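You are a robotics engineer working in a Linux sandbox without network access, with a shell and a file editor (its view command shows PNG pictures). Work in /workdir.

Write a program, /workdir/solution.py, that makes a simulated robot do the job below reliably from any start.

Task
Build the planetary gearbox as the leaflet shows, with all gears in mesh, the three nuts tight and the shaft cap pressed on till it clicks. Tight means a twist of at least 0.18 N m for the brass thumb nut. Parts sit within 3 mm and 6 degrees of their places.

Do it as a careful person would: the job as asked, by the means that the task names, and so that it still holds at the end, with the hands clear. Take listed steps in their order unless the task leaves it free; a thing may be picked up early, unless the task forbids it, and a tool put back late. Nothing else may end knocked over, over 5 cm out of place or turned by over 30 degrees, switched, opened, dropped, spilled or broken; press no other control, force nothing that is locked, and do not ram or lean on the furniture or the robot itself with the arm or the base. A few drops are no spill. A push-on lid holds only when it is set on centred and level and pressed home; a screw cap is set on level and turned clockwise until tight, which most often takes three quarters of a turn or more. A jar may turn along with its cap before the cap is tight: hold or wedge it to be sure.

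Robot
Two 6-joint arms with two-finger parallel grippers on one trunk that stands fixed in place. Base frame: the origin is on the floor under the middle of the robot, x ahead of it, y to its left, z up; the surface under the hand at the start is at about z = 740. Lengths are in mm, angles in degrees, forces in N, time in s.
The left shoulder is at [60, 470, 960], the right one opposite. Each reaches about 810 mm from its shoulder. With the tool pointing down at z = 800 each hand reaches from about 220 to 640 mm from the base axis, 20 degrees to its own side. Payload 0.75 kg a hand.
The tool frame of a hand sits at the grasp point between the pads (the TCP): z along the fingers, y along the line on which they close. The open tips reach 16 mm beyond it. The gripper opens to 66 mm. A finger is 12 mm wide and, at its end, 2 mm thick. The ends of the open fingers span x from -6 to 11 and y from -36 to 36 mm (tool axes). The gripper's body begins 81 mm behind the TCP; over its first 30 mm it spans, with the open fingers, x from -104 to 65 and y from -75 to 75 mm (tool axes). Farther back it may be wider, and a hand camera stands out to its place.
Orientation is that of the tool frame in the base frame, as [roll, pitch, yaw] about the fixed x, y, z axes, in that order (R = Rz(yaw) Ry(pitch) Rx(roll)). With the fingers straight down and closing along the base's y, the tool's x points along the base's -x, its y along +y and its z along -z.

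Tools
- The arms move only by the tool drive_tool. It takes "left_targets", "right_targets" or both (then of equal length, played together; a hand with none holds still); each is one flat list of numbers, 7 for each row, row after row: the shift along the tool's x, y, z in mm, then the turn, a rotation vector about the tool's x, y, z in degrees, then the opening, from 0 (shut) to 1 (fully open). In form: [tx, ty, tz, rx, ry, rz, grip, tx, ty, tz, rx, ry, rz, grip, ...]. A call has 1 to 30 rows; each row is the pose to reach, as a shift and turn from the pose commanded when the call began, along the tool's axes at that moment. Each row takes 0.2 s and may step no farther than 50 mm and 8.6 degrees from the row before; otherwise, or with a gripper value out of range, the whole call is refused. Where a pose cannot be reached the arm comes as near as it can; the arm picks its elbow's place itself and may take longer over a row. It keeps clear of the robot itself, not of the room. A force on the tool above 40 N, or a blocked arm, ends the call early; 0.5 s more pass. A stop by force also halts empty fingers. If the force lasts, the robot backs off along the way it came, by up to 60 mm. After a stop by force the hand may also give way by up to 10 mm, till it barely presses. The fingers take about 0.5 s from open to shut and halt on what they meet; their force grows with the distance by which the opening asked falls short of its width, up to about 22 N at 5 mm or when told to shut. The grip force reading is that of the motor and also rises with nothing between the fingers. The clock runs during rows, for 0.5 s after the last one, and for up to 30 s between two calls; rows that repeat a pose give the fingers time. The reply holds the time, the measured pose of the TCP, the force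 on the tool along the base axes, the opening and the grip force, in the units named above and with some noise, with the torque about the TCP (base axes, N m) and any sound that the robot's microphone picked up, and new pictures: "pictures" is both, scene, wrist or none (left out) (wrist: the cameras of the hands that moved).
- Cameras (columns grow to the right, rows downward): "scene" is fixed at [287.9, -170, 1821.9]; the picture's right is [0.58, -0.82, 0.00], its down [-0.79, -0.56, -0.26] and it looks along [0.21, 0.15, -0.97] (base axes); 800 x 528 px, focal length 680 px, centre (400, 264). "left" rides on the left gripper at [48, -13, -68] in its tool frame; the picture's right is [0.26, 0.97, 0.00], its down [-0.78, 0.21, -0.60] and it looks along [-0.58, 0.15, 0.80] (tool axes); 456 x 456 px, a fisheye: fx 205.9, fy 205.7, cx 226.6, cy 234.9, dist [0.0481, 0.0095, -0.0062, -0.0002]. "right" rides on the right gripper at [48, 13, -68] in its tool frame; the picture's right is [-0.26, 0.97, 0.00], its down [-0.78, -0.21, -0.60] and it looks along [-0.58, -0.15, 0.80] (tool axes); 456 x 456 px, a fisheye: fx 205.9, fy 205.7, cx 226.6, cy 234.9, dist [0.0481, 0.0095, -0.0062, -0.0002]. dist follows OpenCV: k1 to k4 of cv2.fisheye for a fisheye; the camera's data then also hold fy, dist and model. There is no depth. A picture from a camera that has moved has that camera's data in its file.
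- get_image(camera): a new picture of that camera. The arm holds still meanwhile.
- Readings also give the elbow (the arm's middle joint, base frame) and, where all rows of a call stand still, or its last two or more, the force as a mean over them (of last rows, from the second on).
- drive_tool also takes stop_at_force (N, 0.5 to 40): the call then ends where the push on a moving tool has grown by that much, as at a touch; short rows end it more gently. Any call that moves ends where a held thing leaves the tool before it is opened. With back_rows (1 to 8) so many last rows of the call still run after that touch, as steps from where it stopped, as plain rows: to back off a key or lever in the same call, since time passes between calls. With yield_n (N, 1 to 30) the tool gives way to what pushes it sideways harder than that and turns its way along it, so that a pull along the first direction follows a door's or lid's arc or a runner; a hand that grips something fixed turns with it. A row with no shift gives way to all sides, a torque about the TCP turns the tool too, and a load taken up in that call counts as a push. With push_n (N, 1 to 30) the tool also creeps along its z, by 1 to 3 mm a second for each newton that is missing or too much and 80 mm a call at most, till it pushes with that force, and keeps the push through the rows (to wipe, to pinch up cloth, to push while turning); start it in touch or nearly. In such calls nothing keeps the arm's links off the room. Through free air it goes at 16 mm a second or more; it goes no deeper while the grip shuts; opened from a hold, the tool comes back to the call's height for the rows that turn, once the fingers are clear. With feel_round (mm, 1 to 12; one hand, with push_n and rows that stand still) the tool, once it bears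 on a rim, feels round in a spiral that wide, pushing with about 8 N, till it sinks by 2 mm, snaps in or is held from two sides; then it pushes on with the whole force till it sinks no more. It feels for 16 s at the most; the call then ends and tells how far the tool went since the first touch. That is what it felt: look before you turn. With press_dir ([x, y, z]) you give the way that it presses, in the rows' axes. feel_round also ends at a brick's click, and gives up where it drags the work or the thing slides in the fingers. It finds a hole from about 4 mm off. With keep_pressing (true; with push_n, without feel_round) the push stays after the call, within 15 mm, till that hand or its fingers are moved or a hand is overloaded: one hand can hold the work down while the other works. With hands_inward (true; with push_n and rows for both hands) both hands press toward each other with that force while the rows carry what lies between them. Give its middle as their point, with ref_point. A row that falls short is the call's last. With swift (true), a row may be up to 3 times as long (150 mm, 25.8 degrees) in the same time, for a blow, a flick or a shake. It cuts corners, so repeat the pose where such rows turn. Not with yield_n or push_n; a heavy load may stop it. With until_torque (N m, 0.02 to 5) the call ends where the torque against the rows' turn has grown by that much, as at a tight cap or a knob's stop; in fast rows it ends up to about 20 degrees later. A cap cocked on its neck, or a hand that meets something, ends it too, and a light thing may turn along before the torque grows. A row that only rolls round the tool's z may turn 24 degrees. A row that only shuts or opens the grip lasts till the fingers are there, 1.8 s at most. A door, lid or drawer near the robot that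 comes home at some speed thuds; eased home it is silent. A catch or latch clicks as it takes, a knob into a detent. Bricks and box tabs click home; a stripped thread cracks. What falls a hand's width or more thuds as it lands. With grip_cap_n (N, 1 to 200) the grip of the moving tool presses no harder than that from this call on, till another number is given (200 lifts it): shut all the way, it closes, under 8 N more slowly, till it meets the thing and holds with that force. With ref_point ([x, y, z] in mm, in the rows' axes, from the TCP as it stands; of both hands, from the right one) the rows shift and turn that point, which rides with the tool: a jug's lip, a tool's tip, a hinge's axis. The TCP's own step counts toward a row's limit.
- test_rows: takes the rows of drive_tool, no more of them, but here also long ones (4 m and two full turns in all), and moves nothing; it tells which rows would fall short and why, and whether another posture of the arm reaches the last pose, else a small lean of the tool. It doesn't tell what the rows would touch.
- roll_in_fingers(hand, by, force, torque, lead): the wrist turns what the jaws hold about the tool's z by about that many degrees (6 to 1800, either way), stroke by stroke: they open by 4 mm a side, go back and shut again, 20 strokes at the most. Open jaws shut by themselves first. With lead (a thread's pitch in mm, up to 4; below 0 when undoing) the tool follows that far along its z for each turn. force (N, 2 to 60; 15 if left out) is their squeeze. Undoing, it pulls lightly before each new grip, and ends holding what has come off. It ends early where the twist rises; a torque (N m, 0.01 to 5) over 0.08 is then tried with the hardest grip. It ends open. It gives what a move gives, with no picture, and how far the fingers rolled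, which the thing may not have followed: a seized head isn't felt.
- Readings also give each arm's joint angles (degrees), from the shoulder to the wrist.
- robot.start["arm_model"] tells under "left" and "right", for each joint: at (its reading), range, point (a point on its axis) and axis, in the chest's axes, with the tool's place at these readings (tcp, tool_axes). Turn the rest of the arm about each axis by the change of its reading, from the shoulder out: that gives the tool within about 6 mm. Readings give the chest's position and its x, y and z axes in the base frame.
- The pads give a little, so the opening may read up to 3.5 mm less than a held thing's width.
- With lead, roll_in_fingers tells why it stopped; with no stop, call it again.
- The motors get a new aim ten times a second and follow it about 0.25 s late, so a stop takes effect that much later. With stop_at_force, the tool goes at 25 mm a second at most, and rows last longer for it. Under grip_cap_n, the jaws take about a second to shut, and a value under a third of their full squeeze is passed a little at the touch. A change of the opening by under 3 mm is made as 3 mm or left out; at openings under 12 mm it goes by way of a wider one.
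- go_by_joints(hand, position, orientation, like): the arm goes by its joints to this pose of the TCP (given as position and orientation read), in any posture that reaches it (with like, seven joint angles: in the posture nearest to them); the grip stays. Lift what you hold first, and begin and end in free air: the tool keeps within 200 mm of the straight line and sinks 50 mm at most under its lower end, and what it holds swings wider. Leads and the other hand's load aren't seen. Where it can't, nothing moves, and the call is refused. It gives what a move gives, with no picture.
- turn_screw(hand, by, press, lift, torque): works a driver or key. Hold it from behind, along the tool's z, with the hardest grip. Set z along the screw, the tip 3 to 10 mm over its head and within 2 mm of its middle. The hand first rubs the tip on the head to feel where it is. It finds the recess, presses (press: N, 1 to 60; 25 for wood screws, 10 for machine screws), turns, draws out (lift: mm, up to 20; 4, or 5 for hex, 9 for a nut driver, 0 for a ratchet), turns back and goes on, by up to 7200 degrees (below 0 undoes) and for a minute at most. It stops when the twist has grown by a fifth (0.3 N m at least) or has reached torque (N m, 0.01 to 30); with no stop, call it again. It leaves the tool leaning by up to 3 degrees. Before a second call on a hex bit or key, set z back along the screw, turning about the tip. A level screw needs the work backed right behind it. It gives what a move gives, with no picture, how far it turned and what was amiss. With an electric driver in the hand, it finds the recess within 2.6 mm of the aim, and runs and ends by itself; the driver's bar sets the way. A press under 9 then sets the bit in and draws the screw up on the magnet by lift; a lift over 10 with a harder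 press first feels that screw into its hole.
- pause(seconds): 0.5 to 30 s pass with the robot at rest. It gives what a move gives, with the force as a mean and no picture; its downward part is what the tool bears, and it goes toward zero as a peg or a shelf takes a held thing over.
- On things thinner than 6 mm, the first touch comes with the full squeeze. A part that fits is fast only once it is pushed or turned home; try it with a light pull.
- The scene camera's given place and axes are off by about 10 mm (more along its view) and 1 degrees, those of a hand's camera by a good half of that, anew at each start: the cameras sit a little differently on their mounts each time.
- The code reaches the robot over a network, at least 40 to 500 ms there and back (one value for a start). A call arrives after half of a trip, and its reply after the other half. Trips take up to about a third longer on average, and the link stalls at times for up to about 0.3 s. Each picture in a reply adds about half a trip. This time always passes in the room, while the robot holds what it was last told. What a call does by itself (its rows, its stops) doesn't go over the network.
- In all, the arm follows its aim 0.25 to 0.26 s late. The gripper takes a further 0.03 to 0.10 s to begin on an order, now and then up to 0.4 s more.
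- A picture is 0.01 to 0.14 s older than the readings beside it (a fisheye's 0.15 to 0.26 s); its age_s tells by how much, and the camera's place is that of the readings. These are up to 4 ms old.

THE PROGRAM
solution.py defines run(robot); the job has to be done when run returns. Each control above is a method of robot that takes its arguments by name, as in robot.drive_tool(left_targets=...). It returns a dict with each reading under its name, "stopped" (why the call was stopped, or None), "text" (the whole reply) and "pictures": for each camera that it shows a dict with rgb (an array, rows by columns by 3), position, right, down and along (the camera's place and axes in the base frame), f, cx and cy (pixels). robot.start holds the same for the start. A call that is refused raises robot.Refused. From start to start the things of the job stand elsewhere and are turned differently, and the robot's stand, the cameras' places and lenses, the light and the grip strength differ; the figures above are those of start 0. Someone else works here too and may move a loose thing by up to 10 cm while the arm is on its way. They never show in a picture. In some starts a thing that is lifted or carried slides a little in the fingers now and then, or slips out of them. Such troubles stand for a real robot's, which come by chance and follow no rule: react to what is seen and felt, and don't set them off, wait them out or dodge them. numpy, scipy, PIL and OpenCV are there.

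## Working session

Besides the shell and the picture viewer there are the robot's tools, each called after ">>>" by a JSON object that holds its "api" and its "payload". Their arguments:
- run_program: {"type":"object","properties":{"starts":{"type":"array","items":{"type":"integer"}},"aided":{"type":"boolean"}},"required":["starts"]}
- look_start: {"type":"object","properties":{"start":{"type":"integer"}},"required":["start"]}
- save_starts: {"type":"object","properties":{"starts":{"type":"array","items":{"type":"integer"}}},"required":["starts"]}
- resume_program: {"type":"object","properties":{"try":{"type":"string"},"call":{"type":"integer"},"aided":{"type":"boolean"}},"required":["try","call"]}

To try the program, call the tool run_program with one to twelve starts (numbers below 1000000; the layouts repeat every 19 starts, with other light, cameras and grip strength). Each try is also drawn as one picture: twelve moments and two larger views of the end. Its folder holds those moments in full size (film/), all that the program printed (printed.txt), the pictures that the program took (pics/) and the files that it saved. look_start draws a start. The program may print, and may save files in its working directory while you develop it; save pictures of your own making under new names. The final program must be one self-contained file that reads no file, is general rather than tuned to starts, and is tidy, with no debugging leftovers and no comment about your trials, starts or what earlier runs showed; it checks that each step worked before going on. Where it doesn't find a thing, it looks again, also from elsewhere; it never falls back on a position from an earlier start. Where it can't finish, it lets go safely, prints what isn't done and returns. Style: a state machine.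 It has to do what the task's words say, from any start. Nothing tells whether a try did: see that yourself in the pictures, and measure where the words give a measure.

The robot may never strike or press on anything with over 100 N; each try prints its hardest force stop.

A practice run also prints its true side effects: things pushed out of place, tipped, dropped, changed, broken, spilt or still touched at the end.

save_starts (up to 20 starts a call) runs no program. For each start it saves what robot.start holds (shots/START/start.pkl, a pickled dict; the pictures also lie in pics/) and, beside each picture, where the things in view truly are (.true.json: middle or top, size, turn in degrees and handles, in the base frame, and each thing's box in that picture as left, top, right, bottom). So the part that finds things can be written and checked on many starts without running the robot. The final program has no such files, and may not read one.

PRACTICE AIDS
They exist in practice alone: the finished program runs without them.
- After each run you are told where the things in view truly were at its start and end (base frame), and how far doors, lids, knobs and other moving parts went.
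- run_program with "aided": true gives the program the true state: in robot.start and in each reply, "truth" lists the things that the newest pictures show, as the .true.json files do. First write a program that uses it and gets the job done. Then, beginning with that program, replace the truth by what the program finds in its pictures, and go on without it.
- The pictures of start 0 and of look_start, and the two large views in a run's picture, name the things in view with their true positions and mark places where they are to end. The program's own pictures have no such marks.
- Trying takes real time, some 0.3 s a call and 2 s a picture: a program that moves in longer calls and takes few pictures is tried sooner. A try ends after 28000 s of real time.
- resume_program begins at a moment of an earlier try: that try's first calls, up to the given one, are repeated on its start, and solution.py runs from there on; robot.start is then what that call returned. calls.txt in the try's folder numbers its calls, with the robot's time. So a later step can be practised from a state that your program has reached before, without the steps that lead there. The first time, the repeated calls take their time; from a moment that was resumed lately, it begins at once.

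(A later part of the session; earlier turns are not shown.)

```bash
cd /workdir && cat src/z_run.py
```

```text
# --------------------------------------------------------------------------------------
# The state machine. Each state does one step, checks it and returns the next state.
# --------------------------------------------------------------------------------------
SETBACKS_PER_SEAT = 14


class Job:
    def __init__(self, robot):
        self.robot, self.work = robot, Work()
        self.hands = [Hand(robot, "left"), Hand(robot, "right")]
        self.hands[0].partner, self.hands[1].partner = self.hands[::-1]
        self.step, self.setbacks, self.tries = 0, 0, collections.Counter()
        self.part = self.carry = self.hand = None
        self.calibrated, self.doubts = False, []

    @property
    def seat(self):
        return SEATS[self.step]

    @property
    def first_turn(self):
        return FIRST_TURN * (self.seat.kind is NUT)

    @property
    def load(self):
        return apply(self.carry.held, self.part.kind.outline) if self.holding() else NO_LOAD

    def run(self, state):
        while state:
            note('==', state.__name__, self.step, self.hand and self.hand.side, 't', self.hands[0].reply['t'])  # dev
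            dev_hook(self, state)  # dev
            try:
                state = state()
            except (Trouble, self.robot.Refused) as trouble:
                state = self.setback(trouble, self.recover)

    def setback(self, reason, state):
        """Count something that went wrong; go on with this state unless it has been too much."""
        print(f"{self.seat.kind.name}: {reason}")
        note('!!', reason)  # dev
        self.setbacks += 1
        return state if self.setbacks <= SETBACKS_PER_SEAT else self.give_up if self.setbacks <= SETBACKS_PER_SEAT + 3 else self.report

    # ----- helpers

    def count(self, what):
        """How often this has happened at the present seat, this time included."""
        self.tries[what] += 1
        return self.tries[what]

    def nearest_hand(self, place):
        return min(self.hands, key=lambda hand: length(place - hand.shoulder[:3, 3]))

    def use(self, hand):
        """Make this the working hand, with the other one out of its way."""
        self.hand = hand
        self.park(hand.partner)

    def park(self, hand):
        if length(hand.tool[:3, 3] - hand.park_pose()[:3, 3]) > 40:
            hand.travel(hand.park_pose(), self.work.drums())

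    def plan(self, part, relay=True):
        work = self.work
        for drums in (np.vstack([work.drums(part), work.pegs]), work.drums(part)):
            carry = plan_carry(self.hands, part, work.goals(self.seat), drums, self.first_turn, work.rests(part, self.hands) if relay else ())
            if carry and carry.cost < NO_WAY_COST:
                break
        return carry

    def views(self, place, side):
        """Three close pictures of a place with open fingers, the last from straight above."""
        hand = self.hand
        hand.opening = FULL_GAP
        tool = hand.view_pose(place, place[2] + 36, -20.0 * side * hand.sign)
        ahead = ahead_of(tool)
        return [hand.peek(hand.within_reach(shifted(tool, shift)), self.work.drums())
                for shift in (22 * UP - 55 * ahead, 10 * UP - 20 * ahead + 40 * side * np.cross(UP, ahead), ORIGIN)]

    def see_loose(self, shot):
        """Refit the part that the open fingers are above."""
        part = self.part
        fit = fit_shape([shot], part.kind.shape, part.frame, (0.01, 0.01, 2, 2, 2, 0.3), others=self.work.solids(part))
        shot.marks.append((part.kind.shape, fit.frame))  # dev
        note('  near', twist_between(part.frame, fit.frame)[2:], fit.share, fit.count, 'tool', apply(inverse(part.frame), apply(shot.tool, CORNER)) - apply(self.carry.hold.tool, CORNER))  # dev
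        if fit.share < 0.35:
            raise Trouble("it is not between the fingers")
        part.frame = fit.frame

    def see_held(self, shot):
        """Refit where the part sits in the fingers; return whether it was seen there."""
        kind, frame, tool = self.part.kind, shot.tool @ self.carry.held, shot.tool
        tilt = min(4.0, (kind.radius / 14) ** 2)
        spread = (0.01, 0.01, 4, 2, 2, 0.1) if kind is DOWEL else (tilt, tilt, 4, 2, 2, 1)
        expected = pose(frame[:3, 3], (tool @ self.carry.taken)[:3, :3]) if not kind.period else None
        fit = fit_shape([shot], kind.shape, frame, spread, expected=expected)
        if fit.share < 0.7:
            corner = tool @ pose(CORNER)
            starts = [start for pivot in ((0,) if kind is DOWEL else (0, -9, 9)) for slide in (0, -4, 4)
                      for start in tooth_phases(kind, corner @ pose(axes=about_y(pivot)) @ inverse(corner) @ shifted(frame, slide * ahead_of(tool)))]
            other = max((fit_shape([shot], kind.shape, start, spread, (6, 4, 2.5, 1.5, 1.5)) for start in starts), key=lambda fit: fit.count)
            fit = other if other.count > 1.15 * fit.count else fit
        if fit.share > 0.4:
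            self.carry.held = inverse(tool) @ fit.frame
        self.part.frame = tool @ self.carry.held
        shot.marks.append((kind.shape, fit.frame))  # dev
        note('  in hand', twist_between(np.eye(4), self.carry.hold.tool @ self.carry.held), fit.share, fit.count)  # dev
        return fit.share > 0.4

    def holding(self):
        return self.carry is not None and self.carry.hand.opening == 0 and -6 < self.carry.hand.gap - self.carry.hold.width < 3.5

    def let_go(self):
        hand = self.hand
        hand.relax()
        self.part.frame = hand.tool @ self.carry.held
        hand.grip(self.carry.hold.width + LEAVING_ROOM)
        self.carry = None
        hand.move(raised(hand.tool, 10), hand.lifted(hand.tool, 25), pace=10)

    # ----- states

    def calibrate(self):
        for hand in self.hands:
            hand.move(hand.park_pose(), pace=45)
        for hand in self.hands:
            calibrate(hand, self.setbacks)
            hand.move(raised(hand.tool, 60), hand.park_pose(), pace=45)
        left, right = (hand.from_robot((500, 0, 750)) for hand in self.hands)
        if length((left - right)[:2]) > 45:
            raise Trouble("the two cameras place the base differently")
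        self.calibrated = True
        return self.survey

    def survey(self):
        """Look over the whole worktop and list the loose parts."""
        shots, work = [], self.work
        if self.count("survey") % 2 == 0:
            work.decoys = NO_DRUMS
        for hand in self.hands:
            self.use(hand)
            hand.opening = FULL_GAP
            for x, y in SURVEY_SPOTS:
                place = work.base[:3, 3] + about_z(yaw_of(hand.shoulder)) @ (x, hand.sign * y, 0) + 12 * self.setbacks * toward(110.0 * self.setbacks)
                shots.append(hand.peek(hand.view_pose(place, 125), work.drums()))
        work.take_stock(shots)
        return self.choose

    def choose(self):
        """Pick the loose part that is handiest for the next seat."""
        parts = self.work.loose(self.seat.kind)
        if not parts:
            return self.setback("none is in sight", self.survey)
        carries = [self.plan(part, relay=False) for part in parts]
        self.part = parts[np.argmin([(carry.cost if carry else NO_WAY_COST) + length(part.place) / 100 for part, carry in zip(parts, carries)])]
        return self.locate

    def locate(self):
        """Measure the part from close by, with the hand that is to take it."""
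        part, work = self.part, self.work
        carry = self.plan(part)
        hand = carry.hand if carry else self.nearest_hand(part.place)
        self.use(hand)
        shots = self.views(part.place, np.sign(hand.joints_for(part.frame @ carry.hold.tool)[5]) if carry else hand.side_of_wrist)
        found = sight(part.kind, shots, part.middle, 130, work.taken(part))
        if not found:
            return self.setback("it is not where it was", self.search)
        rough = max(found, key=lambda pair: pair[0] - length((pair[1][:3, 3] - part.middle)[:2]) / 250)[1]
        if length((rough[:3, 3] - part.middle)[:2]) > 22:
            part.frame = rough
            return self.setback("it has been moved", self.locate)
        fit = measure(part.kind, shots, shifted(rough, max(0, part.place[2] - rough[2, 3] - 8) * UP), work.solids(part))
        for shot in shots:  # dev
            shot.marks.append((part.kind.shape, fit.frame))  # dev
        note('  measured', fit.frame[:3, 3], 'lean', lean_of(fit.frame), 'yaw', yaw_of(fit.frame), fit.share, fit.count)  # dev
        if fit.share < 0.45:
            if fit.share < 0.38 or self.count("unclear") % 2 == 0:
                work.decoys = np.vstack([work.decoys, (*rough[:3, 3], 10.0)])
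            return self.setback("its edges do not show clearly", self.search)
        part.frame = fit.frame
        self.carry = self.plan(part)
        if self.carry is None:
            return self.setback("neither hand can take it", self.search)
        return self.locate if self.carry.hand is not hand and self.count("other hand") % 2 else self.take

    def search(self):
        """Look round the place where the part was last known, from higher up."""
        part, work = self.part, self.work
        self.use(self.nearest_hand(part.place))
        hand = self.hand
        hand.opening, self.carry = FULL_GAP, None
        shots = [hand.peek(hand.view_pose(part.place + 70 * toward(hand.bearing_to(part.place) + angle + 25 * self.setbacks), 140), work.drums(part))
                 for angle in (180, 70, -70)]
        found = sight(part.kind, shots, part.place, 220, work.taken(part))
        note('  search', *['%.2f@%d,%d' % (score, *frame[:2, 3]) for score, frame in found[:3]])  # dev
        searches, spares = self.count("search"), work.spares[part.kind]
        if spares and spares[0][0] > max([score for score, _ in found], default=0) and not self.tries["lifted"]:
            found = [spares.pop(0)]
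        if found and found[0][0] > 0.22 and searches % 3:
            part.frame = found[0][1]
            return self.locate
        return self.check if self.tries["at seat"] and searches % 2 else self.survey

    def take(self):
        part, carry, work = self.part, self.carry, self.work
        self.use(carry.hand)
        hand, kind = self.hand, part.kind
        note('  carry', hand.side, carry.cost, 'relay' * carry.relay, carry.goal[:3, 3].round(), 'lean', carry.hold.lean, 'width', carry.hold.width,  # dev
             hand.joints_for(part.frame @ carry.hold.tool).round(), hand.joints_for(carry.goal @ carry.hold.tool).round())  # dev
        hand.opening = min(FULL_GAP, carry.hold.width + TAKING_ROOM)
        top = part.drums[:, 2].max() - apply(part.frame @ carry.hold.tool, CORNER)[2]
        self.see_loose(hand.travel(raised(part.frame @ carry.hold.tool, np.clip(top, 9, 40) + 16), work.drums(), look=True))
        for attempt in range(3):
            if attempt:
                hand.move(raised(hand.tool, 10), raised(hand.tool, 25), pace=12)
            self.see_loose(hand.move(raised(part.frame @ carry.hold.tool, 11), pace=12, look=True))
            above = hand.settle(CORNER, apply(part.frame @ carry.hold.tool, CORNER))
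            note('  beside', above)  # dev
            if abs(above) < 1.8:
                break
        if above > 3:
            raise Trouble("the fingers do not get down beside it")
        hand.grip(0)
        carry.held = carry.taken = inverse(hand.tool) @ part.frame
        carry.held[1, 3] -= apply(carry.held, carry.hold.point)[1]
        note('  gripped', above, hand.gap)  # dev
        if not self.holding():
            raise Trouble("the fingers have not got it")
        self.tries["at seat"], carry.source = 0, part.frame
        self.count("lifted")
        hand.move(raised(hand.tool, 8), hand.lifted(hand.tool, 25), pace=8)
        self.see_held(hand.move(hand.lifted(hand.tool, 15), look=True))
        if not self.holding():
            raise Trouble("it has slipped out of the fingers")
        return self.lay_down if carry.relay else self.hover

    def lay_down(self):
        """Stand the part on a bare patch, to take it again with another hold or the other hand."""
        hand, carry, part = self.hand, self.carry, self.part
        self.see_held(hand.travel(raised(carry.goal @ inverse(carry.held), 30), self.work.drums(part), self.load, look=True))
        tool = carry.goal @ inverse(carry.held)
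        hand.move(raised(tool, 12), pace=12)
        foot = apply(carry.held, -part.kind.depth / 2 * UP)
        above = hand.settle(foot, apply(tool, foot), BOARD - TABLE + 5)
        note('  laid', above)  # dev
        self.let_go()
        return self.locate if self.count("laid down") < 3 else self.setback("it had to be laid down once more", self.locate)

    def put_aside(self):
        """Find a place for a part that sits badly in the fingers."""
        hand, carry, drums = self.hand, self.carry, self.work.drums(self.part)
        ways = [way_to_leave(hand, inverse(carry.held), carry.hold.width, frames, drums, hand.side_of_wrist)
                for frames in self.work.rests(self.part, self.hands)]
        carry.goal = min([way for way in ways if way[1] is not None], key=lambda way: way[0], default=(0, carry.source))[1]
        carry.relay = True
        return self.lay_down

    def hover(self):
        """Bring the part over its seat, and measure both."""
        hand, carry, part, seat, work = self.hand, self.carry, self.part, self.seat, self.work
        goal = way_to_leave(hand, inverse(carry.held), carry.hold.width, work.goals(seat), work.drums(part), hand.side_of_wrist, self.first_turn)[1]
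        if goal is None:
            return self.setback("it cannot be seated as it is held", self.put_aside)
        carry.goal = goal
        tool = self.over_seat(seat.rim + 22)
        shot = hand.peek(shifted(tool, -min(28, part.kind.radius + 12) * ahead_of(tool)), work.drums(part), self.load)
        self.see_held(shot)
        if not work.anchor(shot):
            return self.setback("the base is not where it was", self.find_base)
        work.follow([shot])
        high = max(seat.rim + 18, (hand.tool @ carry.held)[2, 3] - work.seat_frames(seat)[1][2, 3])
        hand.move(*(self.over_seat(rise) for rise in (high, (high + seat.rim + 18) / 2, seat.rim + 18)), pace=12)
        shot = hand.move(self.over_seat(seat.rim + 7), pace=10, look=True)
        self.see_held(shot)
        work.anchor(shot, reaches=(6, 4, 2.5, 1.5, 1.5))
        return self.insert

    def over_seat(self, rise):
        """The tool's pose that holds the part so high over its seat, turned about as planned."""
        mouth = self.work.seat_frames(self.seat)[0]
        period = 10 if self.part.kind is CRANK else self.part.kind.period or 0.5
        angle = yaw_of(self.carry.goal) - yaw_of(mouth)
        return raised(spun(mouth, angle - wrap(angle, period)), rise) @ inverse(self.carry.held)

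    def find_base(self):
        """Look at the base from high up, in case it has been shifted or turned."""
        hand, work = self.hand, self.work
        self.use(hand)
        place = work.base[:3, 3] + 60 * toward(hand.bearing_to(ORIGIN) + 180 + 50 * self.setbacks)
        shot = hand.peek(hand.view_pose(place, 170), work.drums(self.part), self.load)
        if self.holding():
            self.see_held(shot)
        if not work.find_again(shot):
            return self.setback("the base is not in sight", self.find_base)
        if self.holding():
            return self.hover
        return self.choose if self.part is None else self.tighten if self.part.seat and self.part.kind is NUT else self.check

    def insert(self):
        hand, carry, part, seat, work = self.hand, self.carry, self.part, self.seat, self.work
        mouth, bottom = (apply(frame, -part.kind.depth * UP) for frame in work.seat_frames(seat))
        pecks = self.count("peck")
        aside = 0.7 * (pecks > 2) * toward(110.0 * pecks)
        foot = apply(carry.held, -part.kind.depth * UP)
        rise = feel_in(hand, foot, mouth + aside, bottom, seat)
        if not self.holding():
            raise Trouble("it has slipped out of the fingers")
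        if rise > seat.entered:
            hand.relax()
            hand.move(raised(hand.tool, 8), pace=8)
            return self.hover if pecks % 4 else self.setback("it does not go in", self.put_aside)
        if self.first_turn:
            axis = pose(apply(hand.tool, foot))
            hand.sweep([spun(axis, -angle) @ inverse(axis) @ hand.tool for angle in np.linspace(0, self.first_turn, 7)], 0.0)
        self.count("at seat")
        self.let_go()
        return self.check

    def check(self):
        """See that the part which was let go sits where it should."""
        part, seat, work, kind = self.part, self.seat, self.work, self.part.kind
        yaw = yaw_of(part.frame)
        shots = self.views(work.seat_frames(seat)[1][:3, 3], self.hand.side_of_wrist)
        if not work.align(shots, part):
            return self.setback("the base is not where it was", self.find_base)
        mouth, rest = work.seat_frames(seat)
        starts = [start for rise in np.arange(0, seat.rim + 3, 5.0) for start in tooth_phases(kind, pose(mouth[:3, 3] + rise * UP, about_z(yaw)))]
        fit = best_fit(shots, kind, starts, work.solids(part), min(3.0, (kind.radius / 14) ** 2), (5, 3, 2, 1.5, 1.5))
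        off = apply(inverse(rest), fit.frame[:3, 3])
        for shot in shots:  # dev
            shot.marks.append((kind.shape, fit.frame, work.solids(part)))  # dev
        note('  result', off, 'lean', lean_of(fit.frame), 'yaw', yaw_of(fit.frame), fit.share, fit.count)  # dev
        if fit.share < 0.4:
            return self.setback("it is not in its seat", self.search)
        part.frame = fit.frame
        low, high = (-7.5, 5.0) if kind is NUT else (-2.6, 2.6)
        if length(off[:2]) > 3.3 or not low < off[2] < high or lean_of(fit.frame) > (9 if kind.radius < 15 else 5):
            self.carry = self.plan(part)
            return self.setback("it does not sit right", self.take if self.carry else self.locate)
        part.seat, part.frame = seat, pose(fit.frame[:3, 3], work.base[:3, :3] @ about_z(yaw_of(fit.frame) - yaw_of(work.base)))
        work.follow(shots)
        return self.tighten if kind is NUT else self.press_cap if kind is CAP else self.advance

    def advance(self):
        onward = self.find_base if self.seat.kind is NUT else self.choose
        self.step, self.setbacks, self.tries, self.part = self.step + 1, 0, collections.Counter(), None
        for hand in self.hands:
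            hand.heard = ""
        return onward if self.step < len(SEATS) else self.finish

    def tighten(self):
        """One hand presses on the rim of the base while the other runs the nut down and tightens it."""
        part, work = self.part, self.work
        cost, hand, swing, hold = self.plan_tightening()
        note('  strokes', hand.side, cost, swing[0], swing[1] - swing[2], hand.joints_for(nut_tool(part.place, swing[1], swing[0])).round(),  # dev
             'holder', apply(hold, CORNER).round(), hand.partner.joints_for(hold).round())  # dev
        self.use(hand)
        hand.opening = STROKE_GAP + 2
        strokes = Strokes(hand, part.place.copy(), *swing)
        self.see_nut(hand.peek(raised(strokes.start, 25), work.drums()), strokes)
        touch(hand.partner, hold, work.drums())
        hand.partner.press(CORNER, 12.0)
        self.see_nut(hand.move(raised(strokes.start, 12), pace=12, look=True), strokes)
        hand.settle(CORNER, apply(strokes.start, CORNER))
        if not strokes.rehearse():
            raise Trouble("the hand does not swing evenly about it")
        rise = self.run_down(strokes)
        for _ in range(12):
            strokes.turn(28)
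        tight = self.is_tight(strokes)
        hand.grip(STROKE_GAP)
        for each in self.hands:
            each.relax()
            each.move(raised(each.tool, 10), each.lifted(each.tool, 30), pace=12)
        note('  tightened', rise, tight)  # dev
        if rise > 1.5:
            return self.setback("it has not run down", self.find_base)
        if not tight and self.count("not tight") < 3:
            return self.find_base
        if not tight:
            self.doubts.append(f"the twist on nut {len(work.seated(NUT))} was not felt to reach {NUT_TORQUE} N m")
        return self.advance

    def plan_tightening(self):
        """(cost, the hand that turns the nut, its swing, the pose in which the other hand holds the base down)"""
        part, work, plans = self.part, self.work, []
        rim = [apply(work.base, 76 * toward(angle)) for angle in np.arange(0.0, 360.0, 10.0) if abs(wrap(angle, 120)) < 35]
        for hand in self.hands:
            cost, *swing = plan_strokes(hand, np.r_[part.place[:2], NUT_SEATED], work.drums(part))
            if np.isfinite(cost):
                swept = np.vstack([gripper_hull(tool, STROKE_GAP) for tool in Strokes(hand, part.place, *swing).tools()])
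                hold_cost, hold = plan_touch(hand.partner, rim, work.drums()[1:], swept)
                plans.append((cost + hold_cost / 2, hand, swing, hold))
        best = min(plans, key=lambda plan: plan[0], default=(np.inf,))
        if not np.isfinite(best[0]):
            raise Trouble("the hands cannot both get at the base")
        return best

    def see_nut(self, shot, strokes):
        """Refit the nut on its stud; return how high above its seat it is."""
        shifts = ORIGIN, *4 * toward(np.arange(0.0, 360.0, 60.0)), *8 * toward(np.arange(0.0, 360.0, 30.0))
        fit = max((fit_shape([shot], NUT.shape, pose(strokes.seen + shift), (0.01, 0.01, 0.01, 3, 3, 1.5), (7, 4, 2.5, 1.5))
                   for shift in shifts), key=lambda fit: fit.count)
        shot.marks.append((NUT.shape, fit.frame))  # dev
        note('  nut', fit.frame[:3, 3], fit.share, fit.count)  # dev
        if fit.share < 0.4:
            raise Trouble("it is not seen on its stud")
        self.part.frame, strokes.seen = fit.frame, fit.frame[:3, 3].copy()
        return strokes.seen[2] - NUT_SEATED

    def run_down(self, strokes):
        """Turn the nut till the twist rises or it must have reached the cover; return how high above its seat it is."""
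        span, twists = strokes.first - strokes.last, []
        rise = strokes.seen[2] - NUT_SEATED
        for count in range(int((max(rise, 0) + 2.5) / THREAD_PITCH * 360 / span)):
            twist, shot = strokes.turn(look=count % 4 == 3)
            twists.append(twist)
            if shot:
                rise = self.see_nut(shot, strokes)
                if rise < 1.5 and len(twists) > 10 and min(twists[-3:]) > np.median(twists[:-3]) + 0.05:
                    break
        return rise

    def is_tight(self, strokes):
        """Whether a slow turn is stopped by the twist that the task asks for."""
        for _ in range(3):
            try:
                strokes.turn(28, until_torque=NUT_TORQUE)
            except Trouble as stop:
                note('  stop', stop)  # dev
                if "torque" not in str(stop):
                    raise
                return True
        return False

    def press_cap(self):
        """Press on the cap with shut fingers, harder and harder, till it clicks."""
        part, work = self.part, self.work
        if not self.clicked():
            plans = [(*plan_touch(hand, [part.place], work.drums(part)), hand) for hand in self.hands]
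            _, tool, hand = min(plans, key=lambda plan: plan[0] + 2 * (plan[2] is not self.hand))
            self.use(hand)
            touch(hand, tool, work.drums())
            for force in range(6, 27, 4):
                hand.press(CORNER, force)
                note('  pressed', force, hand.lift, hand.heard)  # dev
                if self.clicked():
                    break
            hand.relax()
            hand.move(hand.lifted(hand.tool, 25), pace=12)
        if self.clicked():
            return self.advance
        part.seat = None
        return self.setback("it has not clicked", self.check)

    def clicked(self):
        return any(sound in hand.heard for hand in self.hands for sound in ("snap", "click"))

    def recover(self):
        """After a stop: lift both hands clear, and go on from what they hold."""
        holding, below = self.holding(), self.hand and self.hand.tool[:2, 3]
        for hand in self.hands:
            if hand.tool[2, 3] < 120 or not self.calibrated:
                if hand is self.hand and not holding:
                    hand.grip(max(hand.opening, hand.gap + LEAVING_ROOM))
                hand.move(raised(hand.tool, 8), hand.lifted(hand.tool, 35), pace=12)
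        if not self.calibrated:
            return self.calibrate
        if holding:
            self.see_held(self.hand.grip(0, look=True))
            return self.put_aside if self.carry.relay else self.hover
        if self.part is None:
            return self.survey
        if self.part.seat:
            return self.find_base
        dropped, self.carry = self.carry and self.carry.source is not None, None
        if dropped:
            self.part.frame = pose(np.r_[below, BOARD + self.part.kind.depth])
        return self.check if self.tries["at seat"] else self.search if dropped else self.locate

    def give_up(self):
        """Lay down what is held, and take the hands away."""
        if self.holding():
            self.put_aside()()
        return self.finish

    def finish(self):
        for hand in self.hands:
            self.park(hand)
        return self.report

    def report(self):
        for seat in SEATS[self.step:]:
            print(f"Not done: the {seat.kind.name} at {np.round(seat.place[:2]).tolist()} on the base")
        for doubt in self.doubts:
            print("Unsure:", doubt)
        if self.step == len(SEATS):
            print("The gearbox is built.")


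def run(robot):
    job = Job(robot)
    job.run(job.calibrate)
```

```bash
cd /workdir && cat src/c_parts.py src/e_plan.py
```

```text
# --------------------------------------------------------------------------------------
# The kit. The base's frame lies in the middle of the top of its disc, x toward a socket.
# --------------------------------------------------------------------------------------
ORIGIN = np.zeros(3)
DISC_LEVEL = 756.5
BOARD, TABLE = -8.5, -16.5
DISC_RADIUS = 87.1
SOCKET_TOP, POST_TOP, STUD_TOP, LEDGE_TOP, POCKET_TOP = 12.9, 33.2, 53.1, 11.0, 9.3
SOCKETS = 36.0 * toward(np.array([0.0, 120.0, 240.0]))
POSTS = 75.1 * toward(np.array([60.0, 180.0, 300.0]))


def base_shape(outline=True, sockets=(0, 1, 2), pocket=True, ledges=True, posts=True):
    shape = Shape().bulge(ORIGIN, DISC_RADIUS).bulge(SOCKETS + 15 * UP, 8).bulge(POCKET_TOP * UP, 15)
    shape.bulge(POSTS + POST_TOP * UP, 8).bulge(POSTS + STUD_TOP * UP, 3).bulge(0.83 * POSTS + 15 * UP, 10)
    if outline:
        shape.rim(np.zeros(3), DISC_RADIUS, -1, drop=-BOARD)
    for index, socket in enumerate(SOCKETS + SOCKET_TOP * UP):
        shape.solid(socket, 7.5, SOCKET_TOP)
        if index in sockets:
            shape.rim(socket, 4.1, -1).rim(socket, 7.8, 1, spacing=2.5)
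    if pocket:
        shape.rim(POCKET_TOP * UP, 14.6, 1, spacing=3).rim(POCKET_TOP * UP, 11.8, -1, spacing=3)
    for post in POSTS:
        shape.solid(post + POST_TOP * UP, 7.8, POST_TOP).solid(post + STUD_TOP * UP, 3.0, STUD_TOP)
        if posts:
            shape.wall(post + POST_TOP * UP, 7.8, POST_TOP - LEDGE_TOP, -1)
            shape.rim(post + POST_TOP * UP, 7.8, 0, spacing=2).rim(post + STUD_TOP * UP, 2.3, 1, "white")
        if ledges:
            out, aside = unit(post), np.cross(UP, unit(post))
            front = 55.5 * out + LEDGE_TOP * UP
            shape.line(front - 6 * aside, front + 6 * aside, -out, 1)
    return shape


def find_disc(shot, level):
    """The middle of the dark disc as a picture of a roughly known camera shows it, or None."""
    grid = level_grid(shot.on_level(shot.lens.centre, level), 400, 4.0)
    pixels = shot.pixels(grid)
    valid = np.float32((sample(shot.free, pixels) > 3) & (np.linalg.norm(grid - shot.eye, axis=-1) < 600))
    shade = np.log(sample(cv2.GaussianBlur(shot.plane("light"), (0, 0), 1.0), pixels) + 15) * valid
    offsets = level_grid(np.zeros(3), 128, 4.0)
    apart = np.linalg.norm(offsets, axis=-1)
    sector = (np.arctan2(offsets[..., 1], offsets[..., 0]) % (2 * np.pi) * 8 / (2 * np.pi)).astype(int)

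    def mean(area):
        kernel = np.float32(area) / area.sum()
        seen = cv2.filter2D(valid, -1, kernel, borderType=cv2.BORDER_CONSTANT)
        total = cv2.filter2D(shade, -1, kernel, borderType=cv2.BORDER_CONSTANT)
        return np.where(seen > 0.4, total / np.maximum(seen, 0.1), np.nan)
    best = 0.25, None, None
    for scale in (0.88, 1.0, 1.14):
        radius = scale * DISC_RADIUS
        steps = np.array([mean((sector == k) & (apart > radius + 3) & (apart < radius + 22))
                          - mean((sector == k) & (apart < radius - 3) & (apart > radius - 30)) for k in range(8)])
        score = np.sort(np.where(np.isnan(steps), 0.1, steps), axis=0)[:5].mean(0)
        if score.max() > best[0]:
            best = score.max(), grid[np.unravel_index(score.argmax(), score.shape)], scale
    return None if best[1] is None else shot.eye + (best[1] - shot.eye) / best[2]


def find_base(shot, level):
    """The base's pose in a picture of a roughly known camera, or None."""
    middle = find_disc(shot, level)
    if middle is None:
        return None
    outline, details, angles, fits = base_shape(True, (), False, False, False), base_shape(False), np.arange(-60, 60, 3.0), []
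    for tilt in (ORIGIN, *4.5 * toward(np.arange(0.0, 360.0, 60.0))):
        disc = fit_shape([shot], outline, pose(middle, turn(tilt)), (0.3, 0.3, 0.01, 30, 30, 30), (10, 8, 5, 3, 2)).frame
        best = angles[np.argmax([edge_strength(shot, details, spun(disc, angle)) for angle in angles])]
        fits.append(fit_shape([shot], BASE_SHAPE, spun(disc, best), (4, 4, 4, 30, 30, 30), (4, 3, 2.5, 2, 1.5, 1.5)))
        if fits[-1].share > 0.72:
            break
    fit = max(fits, key=lambda fit: fit.count)
    return fit if fit.share > 0.45 and fit.count > 100 else None


def add_teeth(shape, count, flank, hue, inward=False):
    """The flanks (radius, half thickness) of the teeth on a top face; one tooth points along x."""
    flank = np.array(flank, float)
    for angle in np.arange(count) * 360.0 / count:
        out, aside = toward(angle), toward(angle + 90)
        for side in (-1, 1):
            corners = flank[:, :1] * out + side * flank[:, 1:] * aside
            shape.add((corners[1:] + corners[:-1]) / 2, unit(np.diff(corners, axis=0)), side * aside, 1, hue)
        if not inward:
            gap = toward(angle + 180 / count)
            shape.add(np.array([GEAR_ROOT * gap]), np.cross(UP, gap), gap, 1, hue)
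    return shape


GEAR_ROOT = 15.6
GEAR_FLANK = ((16.4, 1.65), (17.6, 1.5), (18.6, 1.15), (19.6, 0.65))
RING_FLANK = ((52.6, 0.7), (54.0, 1.25), (55.4, 1.9))
CRANK_ARM = 40.0


def dowel_shape():
    return Shape().rim(ORIGIN, 3.1, 1, "steel", spacing=0.6).solid(ORIGIN, 4.0, 30).bulge(ORIGIN, 4.0)


def bearing_shape():
    seal = -0.9 * UP
    shape = Shape().rim(seal, 9.5, 1, "blue").rim(seal, 6.0, -1, "blue")
    return shape.rim(seal, 9.5, -1).rim(seal, 6.0, 1).solid(seal, 11.0, 6).bulge(ORIGIN, 11.0)


def planet_shape():
    shape = add_teeth(Shape(), 18, GEAR_FLANK, "teal").rim(ORIGIN, 4.2, -1, "teal")
    return shape.solid(ORIGIN, 17.0, 14).bulge(ORIGIN, 20.0)


def sun_shape():
    shape = add_teeth(Shape(), 18, GEAR_FLANK, "yellow").solid(ORIGIN, 17.0, 14).solid(31 * UP, 7.0, 31)
    shape.rim(39 * UP, 3.1, 1, "steel", spacing=0.8).solid(39 * UP, 4.0, 8)
    return shape.bulge(ORIGIN, 20.0).bulge(31 * UP, 7.0).bulge(39 * UP, 4.0)


def ring_shape():
    shape = add_teeth(Shape(), 54, RING_FLANK, "red", True).rim(ORIGIN, 64.0, 1, "red", drop=14)
    for middle in 58.2 * toward(np.arange(0.0, 360.0, 7.5)):
        shape.solid(middle, 5.6, 14).bulge(middle, 6.0)
    return shape


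def cover_shape():
    shape = Shape().rim(ORIGIN, 7.6, -1, "white")
    for angle in (0.0, 120.0, 240.0):
        out, aside = toward(angle), toward(angle + 90)
        shape.rim(ORIGIN, 17.0, 1, "white", arc=(angle + 34, angle + 86))
        shape.rim(75 * out, 11.0, 1, "white", arc=(angle - 125, angle + 125)).rim(75 * out, 4.3, -1, "white")
        for along, radius in ((0, 17.0), (22, 8.0), (31, 8.0), (40, 8.0), (49, 8.0), (58, 8.0), (75, 11.0)):
            shape.solid(along * out, radius, 10).bulge(along * out, radius)
        for side in (-1, 1):
            shape.line(18 * out + side * 8 * aside, 63 * out + side * 8 * aside, side * aside, 1, "white", spacing=2.5)
    return shape


def nut_shape():
    shape = Shape().rim(ORIGIN, 13.0, 1, "yellow", drop=8.7).rim(ORIGIN, 3.35, -1, spacing=0.8)
    return shape.solid(ORIGIN, 13.0, 9).bulge(ORIGIN, 13.0)


def crank_shape():
    shape = Shape().rim(ORIGIN, 13.0, 1, "green", drop=8, arc=(35, 325)).bulge(ORIGIN, 13.0)
    for angle in np.arange(0.0, 360.0, 60.0):
        out, aside = toward(angle), toward(angle + 90)
        shape.line(6.1 * out - 2.4 * aside, 6.1 * out + 2.4 * aside, out, -1, "green", spacing=1.1)
    for side in (-1, 1):
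        shape.line((15, 7 * side, 0), (31, 7 * side, 0), (0, side, 0), 1, "green", drop=8)
    handle = np.array([CRANK_ARM, 0.0, 26.0])
    shape.rim(handle, 6.9, -1, drop=25).wall(handle, 6.9, 20, -1).solid(handle, 6.9, 26)
    return shape.bulge(handle, 7.0).bulge([(18, 0, 0), (28, 0, 0)], 7.0)


def cap_shape():
    shape = Shape().rim(ORIGIN, 9.2, 1, "red", drop=14, spacing=1.0).wall(ORIGIN, 9.2, 14, 1, "red")
    return shape.rim(-15 * UP, 4.2, -1, spacing=0.8).solid(ORIGIN, 9.2, 15).bulge(ORIGIN, 9.5)


CORNER = np.array([-2.0, 0.0, 16.0])
LEANS = (22, 28, 33, 37, 41, 44, 47, 50)
ALL_ROUND = np.arange(0.0, 360.0, 5.0)


class Hold:
    """The tool's pose in the frame of a part, with the corner of the fingers a little beyond a point of it."""

    def __init__(self, point, azimuth, lean, width, cost=0.0, beyond=1.0):
        self.point, self.azimuth, self.lean, self.width, self.cost = np.array(point, float), azimuth, lean, width, cost
        axes = tool_axes(azimuth, lean)
        self.tool = pose(self.point + beyond * toward(azimuth) - axes @ CORNER, axes)


def holds(point, width, azimuths=ALL_ROUND, leans=LEANS, cost=lambda azimuth: 0.0, beyond=1.0):
    return [Hold(point, azimuth, lean, width, cost(azimuth), beyond) for azimuth in azimuths for lean in leans]


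class Kind:
    """A sort of part: how far it reaches below its frame, and after what turn it looks the same (0: any)."""

    def __init__(self, name, shape, depth, period, ways):
        self.name, self.shape, self.depth, self.period, self.holds = name, shape, depth, period, ways
        self.tools = np.array([hold.tool for hold in ways])
        bulk = np.array(shape.bulk)
        self.radius = float((np.hypot(bulk[:, 0], bulk[:, 1]) + bulk[:, 3]).max())
        self.outline = np.vstack([(x, y, level) + radius * toward(ALL_ROUND[::9])
                                  for x, y, top, radius in bulk for level in (top, -depth)])


BASE_SHAPE = base_shape()
DOWEL = Kind("dowel", dowel_shape(), 30, 0, holds(-14 * UP, 8))
BEARING = Kind("bearing", bearing_shape(), 7, 0, holds(-2.7 * UP, 22))
SUN = Kind("sun gear", sun_shape(), 22, 20, holds(5 * UP, 14))
PLANET = Kind("planet gear", planet_shape(), 14, 20, holds(-9 * UP, 39.5, cost=lambda azimuth: abs(wrap(azimuth, 20)) / 8))
RING = Kind("ring gear", ring_shape(), 14, 360 / 54, [hold for angle in np.arange(0.5, 54) * 360 / 54
                                                      for hold in holds(58.2 * toward(angle) - 7 * UP, 12, (angle - 90, angle + 90))])
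COVER = Kind("cover", cover_shape(), 10, 120, [hold for angle in (0.0, 120.0, 240.0)
                                               for hold in holds(32 * toward(angle) - 6 * UP, 16, (angle, angle + 180))])
NUT = Kind("nut", nut_shape(), 14, 0, holds(-6.5 * UP, 26))
CRANK = Kind("crank", crank_shape(), 8.5, 360, holds(-5.5 * UP, 26, ALL_ROUND[abs(wrap(ALL_ROUND, 180)) < 42])
             + holds((CRANK_ARM, 0, 12), 14, cost=lambda azimuth: 3.0))
CAP = Kind("cap", cap_shape(), 15, 0, holds(-6 * UP, 19) + holds(-11 * UP, 19, leans=(75, 90, 105), beyond=4.0))


class Seat:
    """A place for a part: the height of its frame there, and the rises above that at which it
    meets the rim, has gone in far enough to find its own way, and is let go."""

    def __init__(self, kind, place, top, rim, entered, free, roll=2.5):
        self.kind, self.place, self.top, self.rim, self.entered, self.free, self.roll = kind, place, top, rim, entered, free, roll


SEATS = ([Seat(DOWEL, socket, 31.8, 12.0, 7.0, 2.0) for socket in SOCKETS]
         + [Seat(BEARING, ORIGIN, 12.0, 4.3, 3.2, 1.8)] + [Seat(BEARING, socket, 20.8, 18.3, 9.0, 3.0) for socket in SOCKETS]
         + [Seat(SUN, ORIGIN, 27.2, 6.0, 3.3, 1.5)] + [Seat(PLANET, socket, 27.0, 14.0, 7.0, 2.5) for socket in SOCKETS]
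         + [Seat(RING, ORIGIN, 26.0, 15.0, 6.0, 2.5, 0.6), Seat(COVER, ORIGIN, 43.2, 20.0, 4.5, 1.5, 0.6)]
         + [Seat(NUT, post, 63.3, 3.9, 2.0, 0.2) for post in POSTS]
         + [Seat(CRANK, ORIGIN, 55.0, 19.5, 5.0, 1.5), Seat(CAP, ORIGIN, 73.0, 8.0, 3.5, 0.3)])


class Part:
    def __init__(self, kind, frame):
        self.kind, self.frame, self.seat = kind, frame, None

    @property
    def place(self):
        return self.frame[:3, 3]

    @property
    def middle(self):
        return apply(self.frame, -self.kind.depth / 2 * UP)

    @property
    def drums(self):
        if lean_of(self.frame) < 55:
            return placed_bulk(self.kind.shape, self.frame)
        along = apply(self.frame, np.linspace(-0.25, -0.75, 4)[:, None] * self.kind.depth * UP)
        return np.c_[along + self.kind.radius * UP, np.full(4, self.kind.radius)]


def placed_bulk(shape, frame):
    """The drums (x, y, top, radius) that a placed shape fills."""
    bulk = np.array(shape.bulk)
    middles = apply(frame, bulk[:, :3])
    return np.c_[middles[:, :2], middles[:, 2] + bulk[:, 3] * np.sin(np.radians(lean_of(frame))), bulk[:, 3]]


def placed_solids(shape, frame):
    """The drums (x, y, low, high, radius) with which a placed shape hides what lies behind it."""
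    return [(*apply(frame, (x, y, high))[:2], frame[2, 3] + low, frame[2, 3] + high, radius)
            for x, y, low, high, radius in shape.solids]


# --------------------------------------------------------------------------------------
# Choosing hands, holds and places
# --------------------------------------------------------------------------------------
TAKING_ROOM, LEAVING_ROOM = 14.0, 7.0
RELAY_COST, NO_WAY_COST = 5.0, 40.0
FIRST_TURN, STROKE_GAP = 36.0, 42.0


class Carry:
    """A way to carry a part: the hand, its hold, where the part is to go, and whether that is only a place on the way."""

    def __init__(self, hand, hold, goal, cost):
        self.hand, self.hold, self.goal, self.cost = hand, hold, goal, cost
        self.held = self.taken = inverse(hold.tool)
        self.relay, self.source = False, None


def turned_goals(frame, period):
    """All poses in which a part that looks the same after this turn fills the frame."""
    return np.array([spun(frame, angle) for angle in np.arange(0.0, 359.0, period or 4.0)])


def posture(hand, tools):
    """What these poses cost: the arm's strain, an unhandy lean, a camera below the fingers, a slanting grip."""
    lean = np.degrees(np.arccos(np.clip(-tools[..., 2, 2], -1, 1)))
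    return (hand.strain(tools) + ((lean - 36) / 17) ** 2 + (2.5 * np.maximum(0.25 - tools[..., 2, 0], 0)) ** 2
            + (tools[..., 2, 1] / 0.17) ** 2)


def crowding(tool, gap, drums, floor=TABLE):
    """What it costs that the gripper comes this near to the drums and the floor."""
    fingers, body = (apply(tool, points) for points in gripper_points(round(gap)))
    room = min(fingers[:, 2].min() - floor + 5, body[:, 2].min() - min(BOARD, floor + 4) - 2, clearance(fingers, drums),
               clearance(fingers + 10 * UP, drums) - 3, clearance(body, drums) - 4)
    return 8.0 / room if room > 1.0 else 16.0 - 8.0 * room if room > -1.5 else np.inf


def ways_to_take(hand, part, drums):
    """(cost, hold) for the different ways in which this hand can take a part, the best first."""
    kind, kept = part.kind, {}
    floor = min(BOARD, apply(part.frame, kind.outline)[:, 2].min())
    drums, tools = np.vstack([drums, part.drums]), part.frame @ kind.tools
    costs = posture(hand, tools) + [hold.cost for hold in kind.holds]
    sides = np.sign(hand.joints_for(tools)[:, 5])
    for index in np.argsort(costs)[:(costs < NO_WAY_COST).sum()]:
        hold = kind.holds[index]
        group = sides[index], hold.lean, hold.width, round(hold.azimuth % kind.period if kind.period else 0)
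        least = kept.get(group, (np.inf,))[0]
        if costs[index] + 0.6 < least:
            cost = costs[index] + crowding(tools[index], hold.width + TAKING_ROOM, drums, floor)
            if cost < least:
                kept[group] = cost, hold
    return sorted(kept.values(), key=lambda way: way[0])


def way_to_leave(hand, tool, width, goals, drums, side, twist=0.0, limit=NO_WAY_COST):
    """The cost and the goal at which a part is best let go, given the tool's pose in the part's frame.

    With twist, the hand must be able to turn the part on by that much.
    """
    ends = [goals @ pose(axes=about_z(angle)) @ tool for angle in {0.0, -twist}]
    sides = [np.sign(hand.joints_for(tools)[:, 5]) for tools in ends]
    costs = np.mean([posture(hand, tools) for tools in ends], 0) + 2.5 * (sides[0] != side)
    costs[sides[0] != sides[-1]] = np.inf
    best = limit, None
    for index in np.argsort(costs):
        if costs[index] + 0.3 >= best[0]:
            break
        cost = costs[index] + max(crowding(tools[index], width + LEAVING_ROOM, drums) for tools in ends)
        if cost < best[0]:
            best = cost, goals[index]
    return best


def best_carry(takings, part, goals, drums, twist=0.0, limit=NO_WAY_COST):
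    """The best way to bring a part to one of the goals, or None. takings holds each hand's ways to take it."""
    best = None
    for hand, ways in takings.items():
        for cost, hold in ways:
            if cost >= limit:
                break
            side = np.sign(hand.joints_for(part.frame @ hold.tool)[5])
            rest, goal = way_to_leave(hand, hold.tool, hold.width, goals, drums, side, twist, limit - cost)
            if goal is not None:
                best, limit = Carry(hand, hold, goal, cost + rest), cost + rest
    return best


def resting_poses(part, spot):
    """Poses in which a part can be laid down at a spot, each with all the poses that look like it."""
    kind = part.kind
    upright = [pose(spot + kind.depth * UP, about_z(angle)) for angle in np.arange(0.0, max(kind.period, 1), 30.0)]
    poses = [turned_goals(frame, kind.period if kind.period > 60 else 0) for frame in upright]
    if lean_of(part.frame) > 55:
        poses += [[pose(spot + kind.radius * UP, about_z(angle) @ part.frame[:3, :3]) @ pose(kind.depth / 2 * UP)]
                  for angle in np.arange(0.0, 360.0, 30.0)]
    return [np.array(frames) for frames in poses]


def plan_carry(hands, part, goals, drums, twist, rests):
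    """The best way to bring a part to a goal, or to a resting pose from which the rest of the way is easier."""
    takings = {hand: ways_to_take(hand, part, drums) for hand in hands}
    best = best_carry(takings, part, goals, drums, twist)
    least = min([ways[0][0] for ways in takings.values() if ways], default=np.inf) + RELAY_COST + 3
    for frames in rests:
        limit = best.cost if best else 2 * NO_WAY_COST
        if limit < least:
            break
        first = best_carry(takings, part, frames, drums, limit=min(NO_WAY_COST, limit - RELAY_COST - 2))
        if first:
            resting = Part(part.kind, frames[0])
            second = best_carry({hand: ways_to_take(hand, resting, drums) for hand in hands}, resting, goals, drums, twist)
            first.cost += RELAY_COST + (second.cost if second else NO_WAY_COST + length(resting.place) / 20)
            if first.cost < limit:
                best, first.relay = first, True
    return best


def nut_tool(top, azimuth, lean):
    return pose(top) @ Hold(-6.5 * UP, azimuth, lean, 0.0).tool


def plan_strokes(hand, top, drums):
    """(cost, lean, first azimuth, last azimuth) of the best clockwise swing of this hand about a nut."""
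    best = np.inf, None, None, None
    azimuths = hand.bearing_to(top) + np.arange(110.0, -111.0, -2.0)
    for lean in LEANS:
        tools = np.array([nut_tool(top, azimuth, lean) for azimuth in azimuths])
        costs = posture(hand, tools)
        for index in np.flatnonzero(np.isfinite(costs)):
            costs[index] += crowding(tools[index], STROKE_GAP + 4, drums)
        costs[np.flatnonzero(abs(np.diff(hand.joints_for(tools)[:, 5])) > 90)] = np.inf
        for count in (24, 20, 16, 12):
            worst = np.lib.stride_tricks.sliding_window_view(costs, count).max(1) + 200 / count
            if worst.min() < best[0]:
                best = worst.min(), lean, azimuths[worst.argmin()], azimuths[worst.argmin() + count - 1]
    return best


def gripper_hull(tool, gap):
    fingers, body = gripper_points(round(gap))
    camera = [(x, y, -62) for x in (35, 65) for y in (-30, 0, 30)]
    return apply(tool, np.vstack([fingers[::5], camera, body, body - 35 * UP, body * (0.5, 0.5, 1) - 80 * UP]))


def plan_touch(hand, spots, drums, others=NO_LOAD):
    """(cost, tool) for pressing with shut fingers on the handiest of these spots, away from the other gripper's points."""
    tools = np.array([pose(spot - axes @ CORNER, axes) for spot in spots for swing in (-55, -35, -18, 18, 35, 55) for lean in LEANS[:-1]
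                      for axes in [tool_axes(hand.bearing_to(spot) + swing, lean)]])
    costs, best = hand.strain(tools) + ((1 + tools[:, 2, 2]) / 0.2) ** 2, (np.inf, None)
    for index in np.argsort(costs):
        if costs[index] + 0.3 >= best[0]:
            break
        apart = cdist(gripper_hull(tools[index], 3), others).min(initial=200.0)
        cost = costs[index] + crowding(tools[index], 3, drums) + (60 / (apart - 22) if apart > 24 else np.inf)
        if cost < best[0]:
            best = cost, tools[index]
    return best
```

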